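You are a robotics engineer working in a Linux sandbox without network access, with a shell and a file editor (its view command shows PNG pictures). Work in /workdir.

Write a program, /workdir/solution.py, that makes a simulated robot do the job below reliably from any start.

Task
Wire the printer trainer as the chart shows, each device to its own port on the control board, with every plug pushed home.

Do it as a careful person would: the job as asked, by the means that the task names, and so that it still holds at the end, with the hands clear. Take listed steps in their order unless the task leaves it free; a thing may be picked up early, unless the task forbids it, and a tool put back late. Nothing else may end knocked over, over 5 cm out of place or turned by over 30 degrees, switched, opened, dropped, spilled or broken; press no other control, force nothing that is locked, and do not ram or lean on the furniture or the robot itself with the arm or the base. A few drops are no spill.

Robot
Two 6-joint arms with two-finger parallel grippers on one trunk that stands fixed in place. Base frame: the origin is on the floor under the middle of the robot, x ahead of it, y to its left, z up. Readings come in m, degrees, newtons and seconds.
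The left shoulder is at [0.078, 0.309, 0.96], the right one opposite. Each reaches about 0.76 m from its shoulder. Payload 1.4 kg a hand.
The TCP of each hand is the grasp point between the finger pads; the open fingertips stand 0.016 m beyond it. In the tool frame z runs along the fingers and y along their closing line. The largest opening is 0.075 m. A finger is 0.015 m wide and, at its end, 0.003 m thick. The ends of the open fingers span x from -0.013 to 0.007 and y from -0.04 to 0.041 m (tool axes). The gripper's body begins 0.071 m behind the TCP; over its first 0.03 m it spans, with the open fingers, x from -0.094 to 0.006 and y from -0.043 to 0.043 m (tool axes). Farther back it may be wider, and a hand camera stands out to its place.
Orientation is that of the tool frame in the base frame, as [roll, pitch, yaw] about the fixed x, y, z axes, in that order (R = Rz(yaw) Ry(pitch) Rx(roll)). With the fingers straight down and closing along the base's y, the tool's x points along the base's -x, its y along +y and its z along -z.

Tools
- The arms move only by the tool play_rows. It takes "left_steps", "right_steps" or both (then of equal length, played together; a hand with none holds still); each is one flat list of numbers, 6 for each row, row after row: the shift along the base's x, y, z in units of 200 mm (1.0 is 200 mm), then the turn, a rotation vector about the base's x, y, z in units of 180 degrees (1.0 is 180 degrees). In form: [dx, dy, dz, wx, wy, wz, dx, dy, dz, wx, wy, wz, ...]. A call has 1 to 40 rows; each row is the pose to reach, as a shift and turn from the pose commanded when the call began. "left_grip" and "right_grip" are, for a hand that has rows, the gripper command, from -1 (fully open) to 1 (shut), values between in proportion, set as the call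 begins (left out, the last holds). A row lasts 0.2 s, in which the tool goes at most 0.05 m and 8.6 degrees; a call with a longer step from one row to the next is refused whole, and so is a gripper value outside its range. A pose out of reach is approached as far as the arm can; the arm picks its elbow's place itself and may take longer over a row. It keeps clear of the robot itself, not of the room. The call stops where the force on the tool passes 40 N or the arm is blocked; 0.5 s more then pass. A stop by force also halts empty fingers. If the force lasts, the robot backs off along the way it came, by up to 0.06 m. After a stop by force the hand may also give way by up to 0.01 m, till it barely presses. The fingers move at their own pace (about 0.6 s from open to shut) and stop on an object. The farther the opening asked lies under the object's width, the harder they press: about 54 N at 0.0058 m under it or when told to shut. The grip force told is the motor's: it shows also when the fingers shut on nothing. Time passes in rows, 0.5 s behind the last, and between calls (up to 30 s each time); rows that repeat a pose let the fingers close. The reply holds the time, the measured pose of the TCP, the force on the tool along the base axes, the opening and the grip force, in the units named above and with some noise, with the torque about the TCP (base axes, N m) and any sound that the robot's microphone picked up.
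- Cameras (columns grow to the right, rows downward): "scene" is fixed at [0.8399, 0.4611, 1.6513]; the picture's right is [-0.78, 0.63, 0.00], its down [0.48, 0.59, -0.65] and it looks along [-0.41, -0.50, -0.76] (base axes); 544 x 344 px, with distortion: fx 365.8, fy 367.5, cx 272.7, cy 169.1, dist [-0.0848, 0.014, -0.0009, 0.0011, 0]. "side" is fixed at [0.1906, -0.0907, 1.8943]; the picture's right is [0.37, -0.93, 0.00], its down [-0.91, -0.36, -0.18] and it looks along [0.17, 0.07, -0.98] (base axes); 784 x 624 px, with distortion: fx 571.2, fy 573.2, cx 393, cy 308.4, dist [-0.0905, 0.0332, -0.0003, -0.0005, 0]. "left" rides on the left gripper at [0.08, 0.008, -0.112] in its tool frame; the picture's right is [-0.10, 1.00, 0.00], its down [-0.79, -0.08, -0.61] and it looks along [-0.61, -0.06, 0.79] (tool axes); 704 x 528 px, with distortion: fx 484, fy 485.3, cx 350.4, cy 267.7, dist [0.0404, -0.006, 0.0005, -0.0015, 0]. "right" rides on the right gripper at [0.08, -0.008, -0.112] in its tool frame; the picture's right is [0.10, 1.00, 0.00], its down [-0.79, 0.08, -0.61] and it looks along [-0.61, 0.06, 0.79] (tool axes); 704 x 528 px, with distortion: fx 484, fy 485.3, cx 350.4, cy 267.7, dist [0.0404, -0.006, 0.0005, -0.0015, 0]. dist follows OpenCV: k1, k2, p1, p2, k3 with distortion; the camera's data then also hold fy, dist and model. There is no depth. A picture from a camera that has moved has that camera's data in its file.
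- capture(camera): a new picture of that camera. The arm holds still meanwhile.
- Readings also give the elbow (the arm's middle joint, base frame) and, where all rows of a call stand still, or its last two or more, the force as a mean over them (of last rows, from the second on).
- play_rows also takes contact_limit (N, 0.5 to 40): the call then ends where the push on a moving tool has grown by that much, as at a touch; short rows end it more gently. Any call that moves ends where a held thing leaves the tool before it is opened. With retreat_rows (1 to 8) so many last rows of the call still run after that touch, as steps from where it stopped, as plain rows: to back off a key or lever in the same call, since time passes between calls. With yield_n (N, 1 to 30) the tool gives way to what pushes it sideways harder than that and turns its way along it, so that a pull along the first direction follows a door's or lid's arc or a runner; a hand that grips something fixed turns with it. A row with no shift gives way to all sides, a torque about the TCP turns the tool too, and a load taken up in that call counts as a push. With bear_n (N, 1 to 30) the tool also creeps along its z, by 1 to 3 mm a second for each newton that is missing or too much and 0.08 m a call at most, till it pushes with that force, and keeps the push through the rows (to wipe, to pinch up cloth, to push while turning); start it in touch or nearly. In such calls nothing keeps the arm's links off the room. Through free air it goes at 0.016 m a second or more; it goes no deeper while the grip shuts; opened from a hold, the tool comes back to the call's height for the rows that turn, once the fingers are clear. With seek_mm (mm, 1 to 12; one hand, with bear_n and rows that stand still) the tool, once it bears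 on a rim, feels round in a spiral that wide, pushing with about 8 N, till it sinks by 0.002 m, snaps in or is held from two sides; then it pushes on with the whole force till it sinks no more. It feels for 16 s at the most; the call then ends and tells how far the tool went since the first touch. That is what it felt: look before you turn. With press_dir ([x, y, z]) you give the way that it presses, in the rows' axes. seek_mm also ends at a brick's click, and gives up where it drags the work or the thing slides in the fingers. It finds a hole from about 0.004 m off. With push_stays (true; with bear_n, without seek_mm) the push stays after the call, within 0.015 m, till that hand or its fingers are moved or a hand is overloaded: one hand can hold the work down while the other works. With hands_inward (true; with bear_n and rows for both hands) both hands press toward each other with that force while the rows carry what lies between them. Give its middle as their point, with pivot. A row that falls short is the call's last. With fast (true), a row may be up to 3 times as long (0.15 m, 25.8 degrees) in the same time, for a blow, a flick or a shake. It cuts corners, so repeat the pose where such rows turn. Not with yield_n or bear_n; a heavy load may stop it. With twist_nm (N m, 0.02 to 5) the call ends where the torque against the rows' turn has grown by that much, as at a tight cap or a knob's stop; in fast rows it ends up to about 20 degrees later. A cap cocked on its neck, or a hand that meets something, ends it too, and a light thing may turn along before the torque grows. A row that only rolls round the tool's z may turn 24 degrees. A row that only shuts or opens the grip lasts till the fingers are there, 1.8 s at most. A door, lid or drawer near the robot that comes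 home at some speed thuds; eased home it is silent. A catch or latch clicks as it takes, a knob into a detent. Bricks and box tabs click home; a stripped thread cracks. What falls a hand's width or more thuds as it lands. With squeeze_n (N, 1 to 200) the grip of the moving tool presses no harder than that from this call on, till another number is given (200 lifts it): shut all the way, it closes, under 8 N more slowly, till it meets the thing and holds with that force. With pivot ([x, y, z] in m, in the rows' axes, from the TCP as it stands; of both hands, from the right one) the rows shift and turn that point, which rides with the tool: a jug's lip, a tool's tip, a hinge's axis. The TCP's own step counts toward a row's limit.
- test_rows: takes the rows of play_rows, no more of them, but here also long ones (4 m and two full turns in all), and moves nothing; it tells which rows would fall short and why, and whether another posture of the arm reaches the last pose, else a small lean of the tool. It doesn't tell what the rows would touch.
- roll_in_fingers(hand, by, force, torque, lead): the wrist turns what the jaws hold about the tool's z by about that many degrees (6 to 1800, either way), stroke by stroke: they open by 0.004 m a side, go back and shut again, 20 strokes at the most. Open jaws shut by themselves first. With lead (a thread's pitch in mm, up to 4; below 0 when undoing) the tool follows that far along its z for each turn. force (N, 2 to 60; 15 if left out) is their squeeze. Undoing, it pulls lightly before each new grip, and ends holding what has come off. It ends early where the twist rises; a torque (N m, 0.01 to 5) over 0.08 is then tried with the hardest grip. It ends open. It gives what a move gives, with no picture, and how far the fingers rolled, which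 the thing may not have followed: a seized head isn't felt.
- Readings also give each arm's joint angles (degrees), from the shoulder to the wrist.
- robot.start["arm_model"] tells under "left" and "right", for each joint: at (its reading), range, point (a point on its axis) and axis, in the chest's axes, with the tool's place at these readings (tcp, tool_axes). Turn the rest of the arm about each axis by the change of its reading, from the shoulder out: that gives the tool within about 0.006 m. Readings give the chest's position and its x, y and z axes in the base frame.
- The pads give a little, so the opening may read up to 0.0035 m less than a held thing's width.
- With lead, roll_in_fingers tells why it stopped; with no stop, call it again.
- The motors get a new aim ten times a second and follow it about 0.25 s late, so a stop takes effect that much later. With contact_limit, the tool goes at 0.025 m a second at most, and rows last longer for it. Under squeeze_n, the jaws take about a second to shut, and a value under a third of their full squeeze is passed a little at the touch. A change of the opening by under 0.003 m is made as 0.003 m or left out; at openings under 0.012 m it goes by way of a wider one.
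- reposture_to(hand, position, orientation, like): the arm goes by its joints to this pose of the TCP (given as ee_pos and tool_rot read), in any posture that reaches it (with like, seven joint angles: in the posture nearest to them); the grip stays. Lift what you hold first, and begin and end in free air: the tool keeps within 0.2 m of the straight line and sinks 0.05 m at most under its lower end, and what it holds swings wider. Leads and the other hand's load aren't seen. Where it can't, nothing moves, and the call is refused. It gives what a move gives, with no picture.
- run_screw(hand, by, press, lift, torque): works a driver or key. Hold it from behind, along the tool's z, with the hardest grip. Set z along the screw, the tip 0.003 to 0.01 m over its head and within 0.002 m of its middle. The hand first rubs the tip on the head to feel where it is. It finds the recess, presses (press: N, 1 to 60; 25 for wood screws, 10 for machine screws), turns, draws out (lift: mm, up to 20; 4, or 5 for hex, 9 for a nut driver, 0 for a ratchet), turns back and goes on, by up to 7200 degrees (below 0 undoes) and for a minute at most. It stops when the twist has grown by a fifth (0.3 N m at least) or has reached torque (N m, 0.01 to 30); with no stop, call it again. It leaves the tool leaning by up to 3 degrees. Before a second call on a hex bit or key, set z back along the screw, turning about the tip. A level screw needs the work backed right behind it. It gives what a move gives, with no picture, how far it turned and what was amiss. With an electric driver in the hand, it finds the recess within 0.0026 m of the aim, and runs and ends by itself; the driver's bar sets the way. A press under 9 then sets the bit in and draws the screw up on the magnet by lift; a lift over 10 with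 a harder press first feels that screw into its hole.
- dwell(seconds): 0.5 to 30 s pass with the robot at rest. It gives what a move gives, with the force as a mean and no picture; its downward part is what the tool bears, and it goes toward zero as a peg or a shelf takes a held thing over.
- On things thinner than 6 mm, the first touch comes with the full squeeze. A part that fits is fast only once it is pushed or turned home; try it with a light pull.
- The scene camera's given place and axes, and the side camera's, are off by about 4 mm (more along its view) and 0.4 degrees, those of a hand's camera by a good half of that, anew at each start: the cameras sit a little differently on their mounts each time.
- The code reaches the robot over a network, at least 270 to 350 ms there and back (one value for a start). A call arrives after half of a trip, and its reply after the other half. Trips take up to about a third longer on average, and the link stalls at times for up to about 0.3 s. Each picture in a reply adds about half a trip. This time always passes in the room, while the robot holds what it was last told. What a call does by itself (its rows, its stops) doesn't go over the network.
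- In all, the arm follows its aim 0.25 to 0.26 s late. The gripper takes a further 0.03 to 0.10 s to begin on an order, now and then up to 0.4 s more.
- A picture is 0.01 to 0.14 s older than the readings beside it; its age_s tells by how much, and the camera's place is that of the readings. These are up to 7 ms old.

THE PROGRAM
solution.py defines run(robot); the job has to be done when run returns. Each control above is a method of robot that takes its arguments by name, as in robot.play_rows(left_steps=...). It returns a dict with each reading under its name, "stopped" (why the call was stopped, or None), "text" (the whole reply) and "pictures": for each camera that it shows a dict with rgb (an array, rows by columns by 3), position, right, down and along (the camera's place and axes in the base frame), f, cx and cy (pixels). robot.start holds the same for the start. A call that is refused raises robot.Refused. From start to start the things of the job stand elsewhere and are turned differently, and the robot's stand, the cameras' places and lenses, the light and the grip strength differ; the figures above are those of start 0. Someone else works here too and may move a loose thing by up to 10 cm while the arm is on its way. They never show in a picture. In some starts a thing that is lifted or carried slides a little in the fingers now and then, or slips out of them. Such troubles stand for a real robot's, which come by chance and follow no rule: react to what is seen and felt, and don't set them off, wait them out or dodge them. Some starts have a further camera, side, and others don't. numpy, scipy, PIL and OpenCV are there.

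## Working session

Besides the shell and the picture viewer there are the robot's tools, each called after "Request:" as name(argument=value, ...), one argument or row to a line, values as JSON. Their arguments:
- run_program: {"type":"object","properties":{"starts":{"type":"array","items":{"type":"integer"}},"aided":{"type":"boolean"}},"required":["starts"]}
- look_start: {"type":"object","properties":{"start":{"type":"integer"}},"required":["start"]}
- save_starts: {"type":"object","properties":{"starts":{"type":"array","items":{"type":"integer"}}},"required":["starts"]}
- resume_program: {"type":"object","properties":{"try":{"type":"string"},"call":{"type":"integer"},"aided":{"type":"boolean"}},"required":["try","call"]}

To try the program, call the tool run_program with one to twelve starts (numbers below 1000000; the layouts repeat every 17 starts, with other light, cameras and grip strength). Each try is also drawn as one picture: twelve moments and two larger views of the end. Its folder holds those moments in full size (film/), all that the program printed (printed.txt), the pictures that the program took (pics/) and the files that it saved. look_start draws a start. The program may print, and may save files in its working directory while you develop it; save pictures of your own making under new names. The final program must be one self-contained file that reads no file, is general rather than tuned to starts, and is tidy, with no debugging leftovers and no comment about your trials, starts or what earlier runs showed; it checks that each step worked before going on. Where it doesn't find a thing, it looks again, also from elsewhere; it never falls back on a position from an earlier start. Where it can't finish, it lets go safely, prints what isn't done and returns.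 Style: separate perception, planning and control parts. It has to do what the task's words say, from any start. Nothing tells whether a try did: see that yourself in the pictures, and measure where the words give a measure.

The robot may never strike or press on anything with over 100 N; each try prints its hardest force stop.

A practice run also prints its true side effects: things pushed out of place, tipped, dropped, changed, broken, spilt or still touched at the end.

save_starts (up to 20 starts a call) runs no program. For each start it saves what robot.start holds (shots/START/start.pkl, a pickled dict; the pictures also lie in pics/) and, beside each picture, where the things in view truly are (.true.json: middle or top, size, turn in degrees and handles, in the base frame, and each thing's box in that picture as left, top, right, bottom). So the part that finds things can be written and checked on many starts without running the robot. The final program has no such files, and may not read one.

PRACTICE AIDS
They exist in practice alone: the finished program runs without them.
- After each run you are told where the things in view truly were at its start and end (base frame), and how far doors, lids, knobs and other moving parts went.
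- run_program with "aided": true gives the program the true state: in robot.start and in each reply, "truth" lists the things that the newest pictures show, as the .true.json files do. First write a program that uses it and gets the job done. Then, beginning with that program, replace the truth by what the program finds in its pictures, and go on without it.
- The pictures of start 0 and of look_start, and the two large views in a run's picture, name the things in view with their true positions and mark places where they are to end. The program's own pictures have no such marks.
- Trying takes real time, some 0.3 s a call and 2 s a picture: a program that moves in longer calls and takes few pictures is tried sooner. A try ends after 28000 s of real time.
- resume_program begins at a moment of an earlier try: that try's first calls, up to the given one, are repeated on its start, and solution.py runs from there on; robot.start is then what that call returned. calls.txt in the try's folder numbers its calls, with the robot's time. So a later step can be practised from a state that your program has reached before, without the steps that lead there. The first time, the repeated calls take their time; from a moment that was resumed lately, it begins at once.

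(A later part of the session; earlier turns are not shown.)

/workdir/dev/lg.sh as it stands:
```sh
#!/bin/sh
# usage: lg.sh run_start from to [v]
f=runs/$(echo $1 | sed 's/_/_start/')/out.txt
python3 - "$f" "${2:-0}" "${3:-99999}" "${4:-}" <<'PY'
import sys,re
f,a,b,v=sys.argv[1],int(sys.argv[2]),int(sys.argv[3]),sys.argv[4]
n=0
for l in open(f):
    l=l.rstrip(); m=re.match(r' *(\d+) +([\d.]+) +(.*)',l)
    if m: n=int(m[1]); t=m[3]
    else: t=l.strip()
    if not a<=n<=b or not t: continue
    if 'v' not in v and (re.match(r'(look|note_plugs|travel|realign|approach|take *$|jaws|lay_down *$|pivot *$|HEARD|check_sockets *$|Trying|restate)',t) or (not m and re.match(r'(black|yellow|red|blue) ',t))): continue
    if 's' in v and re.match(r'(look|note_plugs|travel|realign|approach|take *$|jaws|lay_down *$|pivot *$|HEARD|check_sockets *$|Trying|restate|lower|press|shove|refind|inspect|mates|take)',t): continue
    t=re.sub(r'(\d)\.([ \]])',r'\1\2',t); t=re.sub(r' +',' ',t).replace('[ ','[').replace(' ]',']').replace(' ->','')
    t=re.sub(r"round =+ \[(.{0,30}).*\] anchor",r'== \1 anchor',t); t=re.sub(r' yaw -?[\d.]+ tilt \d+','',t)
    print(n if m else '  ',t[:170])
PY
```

Request:
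run_program(
  starts=[0,1,4,5,8,10],
  aided=true,
)

```text
start 0: the program ran to its end; ended at 1152 s after 460 calls; force stops 1, the hardest at 40 N; side effects: none; picture: runs/026_start0/film.png
truly, at the start (base frame, m): black lead middle [0.337, 0.077, 0.743]; black plug middle [0.322, -0.02, 0.746], turned -177.0 degrees; black plug middle [0.362, -0.018, 0.746], turned -177.0 degrees; black lead middle [0.347, -0.504, 0.743]; black plug middle [0.368, -0.407, 0.746], turned -23.0 degrees; black plug middle [0.405, -0.423, 0.746], turned -23.0 degrees; black lead middle [0.469, 0.168, 0.743]; black plug middle [0.435, 0.076, 0.746], turned 171.0 degrees; black plug middle [0.474, 0.069, 0.746], turned 171.0 degrees; black lead middle [0.491, -0.567, 0.744]; black plug middle [0.472, -0.47, 0.746], turned 0.0 degrees; black plug middle [0.512, -0.47, 0.746], turned 0.0 degrees; yellow lead middle [0.568, 0.162, 0.743]; yellow plug middle [0.515, 0.079, 0.746], turned 159.0 degrees; yellow plug middle [0.552, 0.065, 0.746], turned 159.0 degrees; blue lead middle [0.535, -0.504, 0.743]
truly, at the end (base frame, m): black lead middle [0.49, -0.152, 0.801]; black plug middle [0.454, -0.07, 0.784], turned 179.0 degrees; black plug middle [0.533, -0.135, 0.778], turned -180.0 degrees; black lead middle [0.468, -0.058, 0.855]; black plug middle [0.533, -0.025, 0.778], turned 179.0 degrees; black plug middle [0.454, -0.15, 0.784], turned 179.0 degrees; black lead middle [0.486, -0.236, 0.794]; black plug middle [0.455, -0.111, 0.784], turned -180.0 degrees; black plug middle [0.533, -0.3, 0.778], turned 180.0 degrees; black lead middle [0.491, -0.567, 0.744]; black plug middle [0.472, -0.47, 0.746], turned 0.0 degrees; black plug middle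 [0.512, -0.47, 0.746], turned 0.0 degrees; yellow lead middle [0.568, 0.162, 0.743]; yellow plug middle [0.515, 0.079, 0.746], turned 159.0 degrees; yellow plug middle [0.552, 0.065, 0.746], turned 159.0 degrees; blue lead middle [0.535, -0.504, 0.743]

start 1: the program ran to its end; ended at 1182 s after 383 calls; force stops 0; side effects: lead z a on the floor; lead z b on the floor; lead x b is still touched; picture: runs/026_start1/film.png
truly, at the start (base frame, m): black lead middle [0.338, 0.299, 0.743]; black plug middle [0.32, 0.202, 0.746], turned -179.0 degrees; black plug middle [0.36, 0.203, 0.746], turned -179.0 degrees; black lead middle [0.392, -0.315, 0.744]; black plug middle [0.334, -0.232, 0.746], turned 24.0 degrees; black plug middle [0.371, -0.22, 0.746], turned 25.0 degrees; black lead middle [0.475, 0.341, 0.743]; black plug middle [0.439, 0.249, 0.746], turned 171.0 degrees; black plug middle [0.479, 0.243, 0.746], turned 171.0 degrees; black lead middle [0.461, -0.313, 0.744]; black plug middle [0.465, -0.214, 0.746], turned -13.0 degrees; black plug middle [0.504, -0.223, 0.746], turned -14.0 degrees; yellow lead middle [0.545, 0.345, 0.743]; yellow plug middle [0.518, 0.251, 0.746], turned 176.0 degrees; yellow plug middle [0.558, 0.248, 0.746], turned 176.0 degrees; blue lead middle [0.543, -0.365, 0.743]
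truly, at the end (base frame, m): black lead middle [0.271, 0.533, 0.951]; black plug middle [0.276, 0.554, 0.78], turned -65.0 degrees; black plug middle [0.226, 0.5, 1.07], turned -172.0 degrees; black lead middle [0.518, -0.19, 0.765]; black plug middle [0.523, -0.282, 0.749], turned -87.0 degrees; black plug middle [0.539, -0.285, 0.75], turned -80.0 degrees; black lead middle [0.181, 0.498, 0.008]; black plug middle [0.194, 0.605, 0.006], turned 15.0 degrees; black plug middle [0.097, 0.553, 0.01], turned 75.0 degrees; black lead middle [0.579, -0.113, 0.777]; black plug middle [0.496, -0.155, 0.76], turned 49.0 degrees; black plug middle [0.533, -0.1, 0.778], turned 179.0 degrees; yellow lead middle [0.545, 0.345, 0.743]; yellow plug middle [0.518, 0.251, 0.746], turned 176.0 degrees; yellow plug middle [0.558, 0.248, 0.746], turned 176.0 degrees; blue lead middle [0.543, -0.365, 0.743]

start 4: the program ran to its end; ended at 1286 s after 505 calls; force stops 0; side effects: lead e b is still touched; lead e is still touched; picture: runs/026_start4/film.png
truly, at the start (base frame, m): black lead middle [0.287, 0.069, 0.743]; black plug middle [0.297, -0.029, 0.746], turned -162.0 degrees; black plug middle [0.336, -0.016, 0.746], turned -162.0 degrees; black lead middle [0.404, -0.57, 0.743]; black plug middle [0.345, -0.491, 0.746], turned 25.0 degrees; black plug middle [0.381, -0.474, 0.746], turned 25.0 degrees; black lead middle [0.36, 0.148, 0.743]; black plug middle [0.367, 0.05, 0.746], turned -164.0 degrees; black plug middle [0.406, 0.06, 0.746], turned -164.0 degrees; black lead middle [0.472, -0.567, 0.743]; black plug middle [0.435, -0.475, 0.746], turned 10.0 degrees; black plug middle [0.474, -0.468, 0.746], turned 10.0 degrees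; yellow lead middle [0.454, 0.145, 0.743]; yellow plug middle [0.471, 0.048, 0.746], turned -158.0 degrees; yellow plug middle [0.508, 0.063, 0.746], turned -158.0 degrees; blue lead middle [0.557, -0.557, 0.743]
truly, at the end (base frame, m): black lead middle [0.287, 0.069, 0.743]; black plug middle [0.297, -0.029, 0.746], turned -162.0 degrees; black plug middle [0.336, -0.016, 0.746], turned -162.0 degrees; black lead middle [0.404, -0.57, 0.743]; black plug middle [0.345, -0.491, 0.746], turned 25.0 degrees; black plug middle [0.381, -0.474, 0.746], turned 25.0 degrees; black lead middle [0.36, 0.148, 0.743]; black plug middle [0.367, 0.05, 0.746], turned -164.0 degrees; black plug middle [0.406, 0.06, 0.746], turned -164.0 degrees; black lead middle [0.303, -0.498, 0.979]; black plug middle [0.341, -0.509, 0.825], turned 127.0 degrees; black plug middle [0.236, -0.505, 1.08], turned 104.0 degrees; yellow lead middle [0.454, 0.145, 0.743]; yellow plug middle [0.471, 0.048, 0.746], turned -158.0 degrees; yellow plug middle [0.508, 0.063, 0.746], turned -158.0 degrees; blue lead middle [0.557, -0.557, 0.743]

start 5: the program ran to its end; ended at 1135 s after 488 calls; force stops 0; side effects: none; picture: runs/026_start5/film.png
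truly, at the start (base frame, m): black lead middle [0.362, 0.26, 0.743]; black plug middle [0.347, 0.162, 0.746], turned -176.0 degrees; black plug middle [0.387, 0.165, 0.746], turned -176.0 degrees; black lead middle [0.418, -0.485, 0.744]; black plug middle [0.371, -0.398, 0.746], turned 19.0 degrees; black plug middle [0.404, -0.386, 0.746], turned 15.0 degrees; black lead middle [0.393, 0.183, 0.744]; black plug middle [0.394, 0.085, 0.746], turned -167.0 degrees; black plug middle [0.433, 0.092, 0.746], turned -167.0 degrees; black lead middle [0.467, -0.477, 0.744]; black plug middle [0.472, -0.375, 0.746], turned -10.0 degrees; black plug middle [0.509, -0.391, 0.746], turned -10.0 degrees; yellow lead middle [0.488, 0.172, 0.743]; yellow plug middle [0.516, 0.078, 0.746], turned -152.0 degrees; yellow plug middle [0.552, 0.097, 0.746], turned -152.0 degrees; blue lead middle [0.573, -0.483, 0.743]
truly, at the end (base frame, m): black lead middle [0.413, -0.063, 0.777]; black plug middle [0.406, 0.027, 0.769], turned -13.0 degrees; black plug middle [0.36, -0.196, 0.752], turned 145.0 degrees; black lead middle [0.415, -0.488, 0.744]; black plug middle [0.361, -0.404, 0.746], turned 24.0 degrees; black plug middle [0.38, -0.4, 0.746], turned 34.0 degrees; black lead middle [0.535, -0.345, 0.759]; black plug middle [0.411, -0.358, 0.75], turned -124.0 degrees; black plug middle [0.528, -0.225, 0.76], turned -132.0 degrees; black lead middle [0.468, -0.477, 0.744]; black plug middle [0.472, -0.375, 0.746], turned -10.0 degrees; black plug middle [0.509, -0.39, 0.746], turned -11.0 degrees; yellow lead middle [0.488, 0.172, 0.743]; yellow plug middle [0.516, 0.078, 0.746], turned -151.0 degrees; yellow plug middle [0.552, 0.097, 0.746], turned -152.0 degrees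; blue lead middle [0.573, -0.483, 0.743]

start 8: the program ran to its end; ended at 1252 s after 478 calls; force stops 1, the hardest at 40 N; side effects: none; picture: runs/026_start8/film.png
truly, at the start (base frame, m): black lead middle [0.287, 0.216, 0.743]; black plug middle [0.267, 0.119, 0.746], turned -180.0 degrees; black plug middle [0.307, 0.119, 0.746], turned -180.0 degrees; black lead middle [0.229, -0.546, 0.743]; black plug middle [0.228, -0.447, 0.746], turned -11.0 degrees; black plug middle [0.267, -0.455, 0.746], turned -11.0 degrees; black lead middle [0.342, 0.125, 0.743]; black plug middle [0.316, 0.03, 0.746], turned 178.0 degrees; black plug middle [0.356, 0.029, 0.746], turned 178.0 degrees; black lead middle [0.428, -0.526, 0.743]; black plug middle [0.385, -0.437, 0.746], turned 14.0 degrees; black plug middle [0.424, -0.427, 0.746], turned 14.0 degrees; yellow lead middle [0.449, 0.139, 0.743]; yellow plug middle [0.398, 0.055, 0.746], turned 160.0 degrees; yellow plug middle [0.435, 0.041, 0.746], turned 160.0 degrees; blue lead middle [0.531, -0.566, 0.743]
truly, at the end (base frame, m): black lead middle [0.392, -0.256, 0.773]; black plug middle [0.354, -0.19, 0.784], turned 179.0 degrees; black plug middle [0.353, -0.405, 0.748], turned 140.0 degrees; black lead middle [0.366, -0.196, 0.78]; black plug middle [0.354, -0.109, 0.784], turned 180.0 degrees; black plug middle [0.32, -0.353, 0.764], turned -14.0 degrees; black lead middle [0.373, -0.238, 0.786]; black plug middle [0.268, -0.293, 0.755], turned 120.0 degrees; black plug middle [0.433, -0.3, 0.778], turned 180.0 degrees; black lead middle [0.428, -0.526, 0.743]; black plug middle [0.385, -0.437, 0.746], turned 14.0 degrees; black plug middle [0.424, -0.427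, 0.746], turned 14.0 degrees; yellow lead middle [0.449, 0.139, 0.743]; yellow plug middle [0.398, 0.055, 0.746], turned 160.0 degrees; yellow plug middle [0.435, 0.041, 0.746], turned 160.0 degrees; blue lead middle [0.531, -0.566, 0.743]

start 10: the program ran to its end; ended at 58 s after 19 calls; force stops 1, the hardest at 40 N; side effects: none; picture: runs/026_start10/film.png
truly, at the start (base frame, m): black lead middle [0.381, 0.106, 0.743]; black plug middle [0.347, 0.013, 0.746], turned 169.0 degrees; black plug middle [0.379, 0.009, 0.746], turned 169.0 degrees; black lead middle [0.318, -0.542, 0.743]; black plug middle [0.33, -0.444, 0.746], turned -18.0 degrees; black plug middle [0.368, -0.456, 0.746], turned -18.0 degrees; black lead middle [0.442, 0.086, 0.744]; black plug middle [0.438, -0.013, 0.746], turned -171.0 degrees; black plug middle [0.476, -0.006, 0.746], turned -170.0 degrees; black lead middle [0.449, -0.582, 0.743]; black plug middle [0.441, -0.484, 0.746], turned -7.0 degrees; black plug middle [0.481, -0.488, 0.746], turned -7.0 degrees; yellow lead middle [0.55, 0.106, 0.743]; yellow plug middle [0.517, 0.013, 0.746], turned 172.0 degrees; yellow plug middle [0.557, 0.007, 0.746], turned 172.0 degrees; blue lead middle [0.551, -0.568, 0.743]
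truly, at the end (base frame, m): black lead middle [0.381, 0.106, 0.743]; black plug middle [0.347, 0.013, 0.746], turned 169.0 degrees; black plug middle [0.379, 0.009, 0.746], turned 169.0 degrees; black lead middle [0.318, -0.542, 0.743]; black plug middle [0.33, -0.444, 0.746], turned -18.0 degrees; black plug middle [0.368, -0.456, 0.746], turned -18.0 degrees; black lead middle [0.442, 0.086, 0.744]; black plug middle [0.438, -0.013, 0.746], turned -171.0 degrees; black plug middle [0.476, -0.006, 0.746], turned -170.0 degrees; black lead middle [0.449, -0.582, 0.743]; black plug middle [0.441, -0.484, 0.746], turned -7.0 degrees; black plug middle [0.481, -0.488, 0.746], turned -7.0 degrees; yellow lead middle [0.55, 0.106, 0.743]; yellow plug middle [0.517, 0.013, 0.746], turned 172.0 degrees; yellow plug middle [0.557, 0.007, 0.746], turned 172.0 degrees; blue lead middle [0.551, -0.568, 0.743]
```

```bash
cd /workdir; for s in 0 1 4 5 8 10; do echo == $s; sh dev/lg.sh 026_$s 0 9999 s | cut -c1-110; done
```

```text
== 0
22 locate_chart (array([205.3, -22.3, -0]), -4)
22 check_sockets port X:-0.21 X MOTOR:-0.26 port Y:-0.27 Y MOTOR:-0.36 port Z:-0.31 Z MOTOR:-0.34 port E:-0.24
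35 == 'port X', 'X MOTOR', 'port Y', anchor None
39 choose_grasp right [-188 170 6] cost 3.9 [94 15 0] hold [1.5 -0 13.3] 72.0 open 32
79 enter port X True [-1.1 1.3 -2.8]
82 push_home SNAP
84 == 'X MOTOR' anchor port X
95 choose_grasp right [-111 208 12] cost 4.7 [-9 -5 0] hold [2.8 0 16.9] 70.5 side open 32
134 enter X MOTOR True [2 -1.3 -2.3]
   >> stopped in row 3 (right hand): the force on the tool passed its limit at 40 N (the readings are from aft
136 !! press the right arm was stopped
137 push_home SNAP
140 == 'port Y', 'Y MOTOR', 'port Z', anchor None
145 choose_grasp right [-75 267 7] cost 6.3 [82 -5 -15] hold [3 0 14.9] 94.5 open 32
   >> stopped in row 6 (right hand): the held thing left the tool; the commanded pose is now the measured one 
166 !! shove the right arm was stopped
170 lay_down black [-109 213 21] [93 78 3] q0.00/ [err [-5.1 -4.8 14.8]]
170 == 'port Y', 'Y MOTOR', 'port Z', anchor None
174 choose_grasp right [-104 220 6] cost 5.0 [112 5 0] hold [2.3 0 11.5] 81.8 open 32
215 enter port Y True [0.8 -2.8 -1]
218 push_home MISS
230 enter port Y True [-0.9 1.1 -1.9]
233 push_home SNAP
235 == 'Y MOTOR' anchor port Y
247 choose_grasp right [-30 212 16] cost 6.4 [-69 15 0] hold [-0.7 -0 15.5] 25.6 side open 32
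250 !! refind the plug is not where it was seen
250 == 'Y MOTOR' anchor port Y
256 choose_grasp right [-28 214 12] cost 9.5 [-62 -5 0] hold [3 0 16.7] 79.4 side open 32
296 enter Y MOTOR True [1 -0.4 -2.3]
299 push_home SNAP
301 == 'port Z', 'Z MOTOR', 'port E', anchor None
305 choose_grasp right [-106 -234 7] cost 3.9 [-114 15 0] hold [1.6 0 12.8] 75.0 open 32
345 enter port E True [1 0.4 -0.5]
348 push_home MISS
360 enter port E True [2.2 -0.9 0.3]
363 push_home MISS
372 enter port E True [1.3 -1.5 0.5]
375 push_home MISS
385 enter port Z True [-1.5 0.7 -1.4]
388 push_home SNAP
390 == 'Z MOTOR' anchor port Z
402 choose_grasp right [-21 -57 24] cost 10.8 [-69 15 30] hold [0.9 -0 14.1] 98.4 open 25
405 !! refind the plug is not where it was seen
405 == 'Z MOTOR' anchor port Z
415 choose_grasp right [-22 -62 25] cost 7.1 [78 -5 15] hold [2.6 -0 11.2] 84.4 open 32
453 enter Z MOTOR True [-0.2 2 -3.7]
   >> stopped in row 10 (right hand): the arm was blocked; the commanded pose is now the measured one []
455 !! press the right arm was stopped
456 push_home SNAP
   Not done: no plug in port E, EXTRUDER, port STOP, END STOP, port FAN, FAN, port HEAT, HEATER.
460 end, cpu 131
== 1
21 locate_chart (array([188.6, -32.4, -0]), -14)
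21 check_sockets port X:-0.34 X MOTOR:-0.35 port Y:-0.35 Y MOTOR:-0.34 port Z:-0.43 Z MOTOR:-0.37 port E:-0.39
34 == 'port X', 'X MOTOR', 'port Y', anchor None
39 choose_grasp left [-71 240 6] cost 2.7 [81 15 0] hold [1.4 0 13.6] 72.3 open 32
77 enter port X False [8.4 0.3 0.9]
87 enter port X True [1.3 -0.1 -1.5]
90 push_home SNAP
92 == 'X MOTOR' anchor port X
98 choose_grasp left [-41 160 25] cost 5.1 [-118 -15 15] hold [2.5 -0 9.9] 81.7 open 32
109 !! take the fingers did not close on the plug
109 == 'X MOTOR' anchor port X
134 !! round no loose black plug was found
134 == 'X MOTOR' anchor port X
160 !! round no loose black plug was found
166 check_sockets port X:-0.35 X MOTOR:-0.33 port Y:-0.39 Y MOTOR:-0.33 port Z:-0.41 Z MOTOR:-0.46 port E:-0.3
166 == 'port X', 'X MOTOR', 'port Y', anchor None
170 choose_grasp left [-190 192 7] cost 3.3 [91 15 0] hold [1.7 0 12.7] 75.1 open 32
209 enter port X False [3.2 4.5 -0]
219 enter port X True [1.3 0.2 -2.4]
222 push_home SNAP
224 == 'X MOTOR' anchor port X
232 choose_grasp left [-76 212 12] cost 6.3 [-112 5 15] hold [1.9 -0 15.1] 72.6 open 32
245 !! take the fingers did not close on the plug
245 == 'X MOTOR' anchor port X
270 !! round no loose black plug was found
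276 check_sockets port X:-0.37 X MOTOR:-0.31 port Y:-0.37 Y MOTOR:-0.31 port Z:-0.31 Z MOTOR:-0.43 port E:-0.3
276 == 'port X', 'X MOTOR', 'port Y', anchor None
280 choose_grasp right [-6 -233 6] cost 2.6 [-104 15 0] hold [1.5 0 13.4] 74.5 open 32
322 enter Y MOTOR True [-1.1 -2.2 -1.3]
325 push_home SNAP
327 == 'port Y' anchor Y MOTOR
343 choose_grasp right [-45 -211 12] cost 7.5 [37 -5 15] hold [2.6 -0 13.4] 74.7 open 32
377 !! inspect the plug has slipped out
382 lay_down black [-11 -160 31] [-80 35 1] q0.00/ [err [3.2 5.4 10.9]]
   Not done: no plug in port X, X MOTOR, port Y, port Z, Z MOTOR, port E, EXTRUDER, port STOP, END STOP, port 
383 end, cpu 322
== 4
24 locate_chart (array([186.6, 18.6, -0]), -11)
24 check_sockets port X:-0.12 X MOTOR:-0.21 port Y:-0.31 Y MOTOR:-0.34 port Z:-0.28 Z MOTOR:-0.33 port E:-0.3 
37 == 'port X', 'X MOTOR', 'port Y', anchor None
41 choose_grasp right [-25 -236 6] cost 2.6 [-79 15 0] hold [1.5 0 13.4] 75.3 open 32
81 enter Y MOTOR True [0.8 0.3 -5.5]
84 push_home SNAP
86 == 'port Y' anchor Y MOTOR
96 choose_grasp right [43 -154 25] cost 13.6 [-57 -5 0] hold [-88.8 0 22.7] -77.1 open 19 CABLE
109 lay_down black [-115 -167 18] [61 -2 2] q0.00/ [err [11.6 5.6 -5.2]]
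109 == 'port Y' anchor Y MOTOR
121 choose_grasp right [-75 -241 2] cost 14.8 [40 -5 0] hold [61.1 -0 32.4] 75.4 open 19 CABLE
132 lay_down black [-91 -221 24] [-140 0 -0] q0.00/ [err [5.3 -10.1 12.5]]
132 == 'port Y' anchor Y MOTOR
142 choose_grasp right [-96 -209 8] cost 12.6 [-106 15 0] hold [-48.1 -0 10.7] -79.2 open 19 CABLE
153 lay_down black [-36 -179 30] [-120 -0 -0] q0.00/ [err [-3.9 -15.8 7.6]]
153 == 'port Y' anchor Y MOTOR
163 choose_grasp right [-38 -183 21] cost 4.8 [-8 5 0] hold [2.4 0 10] 77.0 open 32
206 enter port Y False [-16.8 8.8 -8.4]
216 enter port Y False [-13.7 11.8 -7.8]
226 enter port Y False [-16 10 -9.3]
236 enter port Y False [-15.7 7.8 -8.2]
244 enter port Y False [-15.6 10 -8.4]
252 enter port Y False [-15.1 9.5 -9.5]
262 enter port Y False [-18.1 9.4 -13.3]
267 lay_down black [-10 140 35] [120 44 -0] q0.00/ [no truth]
267 !! round the plug does not go in
267 == 'port Y' anchor Y MOTOR
277 choose_grasp right [-17 98 25] cost 2.8 [-8 15 15] hold [0.7 -0 15] 51.4 side open 32
294 !! inspect the plug has slipped out
298 lay_down black [-16 -18 26] [120 -1 1] q0.00/ [no truth]
298 == 'port Y' anchor Y MOTOR
308 choose_grasp right [-24 16 22] cost 4.2 [-61 5 -15] hold [2.1 0 13.7] 78.5 side open 32
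343 enter port Y True [1.3 -1.1 -3.5]
351 push_home MISS
361 enter port Y False [-5.5 -14.9 -16.7]
370 enter port Y True [-2.1 -1 -4.3]
378 push_home MISS
388 enter port Y False [88.2 -0.3 13.5]
398 enter port Y False [88.9 -0.6 15.7]
408 enter port Y False [86.9 -2.1 15]
418 enter port Y False [82.6 -0.7 11]
   >> None ['row 17 (row 17: joint 4 at its end (1 is at the shoulder); short by 0.015 m and 5.0 degrees)']
420 !! travel the right arm was stopped
420 == 'port Y' anchor Y MOTOR
433 choose_grasp right [38 83 22] cost 3.6 [128 5 0] hold [2.3 0 11.9] 85.0 side open 32
473 enter port Y True [-2.4 -1.5 -1.6]
483 push_home MISS
493 enter port Y False [-6.2 -1.4 -6.5]
494 !! inspect the plug does not sit well in the fingers
498 lay_down black [-16 79 31] [141 47 90] q0.00/ [no truth]
498 == 'port Y' anchor Y MOTOR
   >> stopped in row 1 (right hand): the held thing left the tool; the commanded pose is now the measured one 
503 !! travel the right arm was stopped
   Not done: no plug in port X, X MOTOR, port Y, port Z, Z MOTOR, port E, EXTRUDER, port STOP, END STOP, port 
505 end, cpu 205
== 5
21 locate_chart (array([242.8, 24.9, 0]), 4)
21 check_sockets port X:-0.27 X MOTOR:-0.24 port Y:-0.34 Y MOTOR:-0.32 port Z:-0.28 Z MOTOR:-0.33 port E:-0.34
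34 == 'port X', 'X MOTOR', 'port Y', anchor None
38 choose_grasp left [-76 234 6] cost 4.6 [91 25 0] hold [0.5 0 14.4] 65.4 open 32
74 enter port X True [-0.8 -1.4 -1.9]
   >> stopped in row 1 (left hand): the arm was blocked; the commanded pose is now the measured one []
77 !! push_home the left arm was stopped
82 lay_down black [-89 188 24] [-139 37 1] q0.00/ [err [-1.9 4 4.8]]
87 check_sockets port X:-0.32 X MOTOR:-0.35 port Y:-0.28 Y MOTOR:-0.37 port Z:-0.31 Z MOTOR:-0.39 port E:-0.31
87 == 'port X', 'X MOTOR', 'port Y', anchor None
91 choose_grasp right [-86 185 19] cost 3.8 [33 -15 0] hold [3 0 10.5] 99.6 open 32
136 enter port X True [1.4 -0.4 -2.7]
   >> stopped in row 10 (right hand): the arm was blocked; the commanded pose is now the measured one []
138 !! press the right arm was stopped
   >> stopped in row 7 (right hand): the arm was blocked (hand on something outside); the commanded pose is no
145 !! press the right arm was stopped
146 push_home MISS
156 enter port X False [-12.4 -6.3 -14.2]
165 enter port X False [1.5 -5.9 -12.8]
174 enter port Y False [-14.5 -6.1 -13.4]
181 enter port Z False [-16.9 15.9 -4.7]
191 enter port E False [-14.3 0.6 -11.6]
200 enter port E False [-14.2 1.1 -11.6]
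206 lay_down black [-15 -140 28] [121 48 0] q0.00/ [err [6.7 -8.9 3.4]]
206 !! round the plug does not go in
206 == 'port X', 'X MOTOR', 'port Y', anchor None
210 choose_grasp left [-119 306 7] cost 5.3 [96 25 0] hold [0.6 0 14.1] 64.6 open 32
250 enter port X True [-3.2 3.2 0.6]
253 push_home MISS
265 enter port X True [-1.8 -1.9 -1.3]
268 push_home SNAP
270 == 'X MOTOR' anchor port X
   >> None ['row 8 (row 8: joint 4 at its end (1 is at the shoulder); short by 0.016 m and 6.0 degrees)']
273 !! travel the left arm was stopped
273 == 'X MOTOR' anchor port X
282 choose_grasp right [-11 140 26] cost 4.8 [-80 15 0] hold [0.8 -0 12.5] 38.6 open 32
298 !! take the fingers did not close on the plug
298 == 'X MOTOR' anchor port X
318 choose_grasp right [29 74 30] cost 3.6 [-82 5 0] hold [1.7 -0 17] 71.6 open 32
330 !! take the fingers did not close on the plug
334 check_sockets port X:-0.32 X MOTOR:-0.35 port Y:-0.33 Y MOTOR:-0.23 port Z:-0.29 Z MOTOR:-0.39 port E:-0.3
334 == 'port X', 'X MOTOR', 'port Y', anchor None
340 choose_grasp right [-64 -147 34] cost 2.4 [-50 -5 0] hold [2.3 0 10.2] 74.2 side open 32
380 enter Y MOTOR False [8 -18.7 -12]
390 enter Y MOTOR False [7 -23.8 -14.3]
399 enter Y MOTOR False [-6.9 -9.8 -18]
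409 enter Y MOTOR False [6.9 -19 -12]
419 enter EXTRUDER False [3.8 -26.5 -18.3]
429 enter port E False [5.4 -17.7 -13.5]
439 enter port Z False [8.4 -21.4 -4.1]
444 lay_down black [-13 -183 34] [100 44 90] q0.00/ [no truth]
444 !! round the plug does not go in
444 == 'port X', 'X MOTOR', 'port Y', anchor None
448 choose_grasp left [-58 148 39] cost 2.0 [51 5 0] hold [-0.2 0 13.1] 22.9 open 32
459 !! approach the plug has turned away
459 == 'port X', 'X MOTOR', 'port Y', anchor None
463 choose_grasp right [-66 151 40] cost 2.8 [53 -35 15] hold [1.9 0 11.2] 60.7 open 32
487 !! approach the plug keeps shifting
   Not done: no plug in port X, X MOTOR, port Y, Y MOTOR, port Z, Z MOTOR, port E, EXTRUDER, port STOP, END ST
488 end, cpu 150
== 8
21 locate_chart (array([193.9, -21.1, 0]), 4)
21 check_sockets port X:-0.22 X MOTOR:-0.21 port Y:-0.27 Y MOTOR:-0.36 port Z:-0.31 Z MOTOR:-0.33 port E:-0.27
34 == 'port X', 'X MOTOR', 'port Y', anchor None
38 choose_grasp right [-54 220 7] cost 2.4 [91 5 0] hold [2.3 -0 11.4] 81.5 open 32
74 enter Z MOTOR False [-14.4 -15.7 -21.8]
85 enter Z MOTOR False [-15.6 -13.5 -21]
94 enter Z MOTOR True [-0.6 -1.7 -4.9]
104 push_home MISS
113 enter port X False [-9.8 -9.8 -12.1]
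122 enter port Y False [5.4 4.2 -0.4]
133 enter port Z False [-24.2 -14.5 -9.9]
143 enter port E False [7.2 4 4.2]
149 lay_down black [-14 -183 31] [79 54 -1] q0.00/ [err [-2.1 0.6 2.1]]
149 !! round the plug does not go in
149 == 'port X', 'X MOTOR', 'port Y', anchor None
153 choose_grasp right [-12 -174 30] cost 1.9 [21 15 -15] hold [-0.8 0 13.3] 14.9 open 32
177 enter Y MOTOR True [-0.3 2.6 -3.4]
   >> stopped in row 5 (right hand): the force on the tool passed its limit at 40 N (the readings are from aft
179 !! press the right arm was stopped
180 push_home SNAP
183 == 'port Y' anchor Y MOTOR
195 choose_grasp right [-26 5 29] cost 2.4 [4 15 0] hold [2.1 0 10.8] 66.4 open 32
205 !! take the fingers did not close on the plug
205 == 'port Y' anchor Y MOTOR
227 choose_grasp right [-182 -257 8] cost 5.8 [-101 15 0] hold [1.9 0 11.8] 70.9 open 32
266 enter port Y True [-0.6 2.9 -2.5]
269 push_home SNAP
271 == 'port X', 'X MOTOR', 'port Z', anchor None
275 choose_grasp right [-103 310 7] cost 5.1 [90 -5 0] hold [2.6 0 10.2] 95.6 open 32
314 enter port X False [-17.8 7.4 -11.9]
324 enter port X False [-15.8 7.1 -5.6]
329 !! inspect the plug does not sit well in the fingers
333 lay_down black [-33 182 30] [-60 31 0] q0.00/ [err [-16.4 0.6 6]]
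333 == 'port X', 'X MOTOR', 'port Z', anchor None
337 choose_grasp right [-17 182 24] cost 1.6 [130 -15 0] hold [2.1 0 10.7] 67.2 open 32
375 enter Z MOTOR True [0.3 2.6 -2.3]
378 push_home SNAP
380 == 'port Z' anchor Z MOTOR
390 choose_grasp right [-82 174 21] cost 3.3 [52 15 0] hold [2.1 0 10.9] 74.3 open 32
401 !! take the fingers did not close on the plug
401 == 'port Z' anchor Z MOTOR
420 choose_grasp right [-144 -110 13] cost 9.6 [55 -5 -30] hold [1.9 0 17.5] 49.9 open 32
426 !! approach the plug has turned away
430 check_sockets port X:-0.15 X MOTOR:-0.34 port Y:0.78* Y MOTOR:0.73* port Z:-0.26 Z MOTOR:-0.39 port E:-0.2
430 == 'port X', 'X MOTOR', 'port Z', anchor None
434 choose_grasp right [-178 -83 10] cost 3.4 [-51 15 0] hold [0.3 -0 15.6] 46.3 open 32
472 enter port E True [0.7 2.9 -1.5]
475 push_home SNAP
   Not done: no plug in port X, X MOTOR, port Z, Z MOTOR, EXTRUDER, port STOP, END STOP, port FAN, FAN, port H
478 end, cpu 220
== 10
   >> stopped in row 20 (left hand): the force on the tool passed its limit at 40 N (the readings are from aft
17 !! travel the left arm was stopped
   Stopped, as the left arm was stopped.
   Not done: no plug in port X, X MOTOR, port Y, Y MOTOR, port Z, Z MOTOR, port E, EXTRUDER, port STOP, END ST
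19 end, cpu 3
```

```bash
cd /workdir; ls; wc -l src/*.py dev/*.py; ls runs | tail -30
```

```text
data
dev
pics
runs
shots
solution.py
src
start0
   405 src/a_models.py
   246 src/b_views.py
   384 src/c_plugs.py
    75 src/d_cables.py
   406 src/e_planning.py
   207 src/f_control.py
   491 src/g_task.py
    39 dev/base.py
    32 dev/bot2.py
    17 dev/cam.py
     7 dev/crop.py
    20 dev/dbg.py
    13 dev/e1.py
    26 dev/e10.py
    84 dev/e11.py
    20 dev/e12.py
    95 dev/e13.py
    15 dev/e2.py
    14 dev/e3.py
    19 dev/e4.py
    22 dev/e5.py
    24 dev/e6.py
    16 dev/e7.py
    18 dev/e8.py
    31 dev/e9.py
     8 dev/ed.py
    75 dev/hook.py
    35 dev/kin.py
    45 dev/load.py
    10 dev/mont.py
   101 dev/rig.py
    29 dev/rl.py
    18 dev/t1.py
    10 dev/t10.py
    11 dev/t11.py
    11 dev/t12.py
     7 dev/t13.py
    14 dev/t14.py
    26 dev/t15.py
    11 dev/t16.py
    16 dev/t17.py
    16 dev/t18.py
    26 dev/t19.py
    14 dev/t2.py
    23 dev/t20.py
    20 dev/t21.py
    16 dev/t3.py
    20 dev/t4.py
    13 dev/t5.py
    24 dev/t6.py
    24 dev/t7.py
    24 dev/t8.py
    10 dev/t9.py
    70 dev/track.py
    22 dev/util.py
    23 dev/x1.py
    30 dev/x2.py
    27 dev/x_common.py
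  3555 total
020_start1
020_start3
020_start4
021_start0
021_start1
021_start10
021_start3
021_start4
021_start8
022_start0
022_start4
023_start0
023_start1
023_start4
023_start8
024_start0
024_start1
024_start10
024_start4
024_start8
025_start0
025_start1
025_start4
025_start8
026_start0
026_start1
026_start10
026_start4
026_start5
026_start8
```

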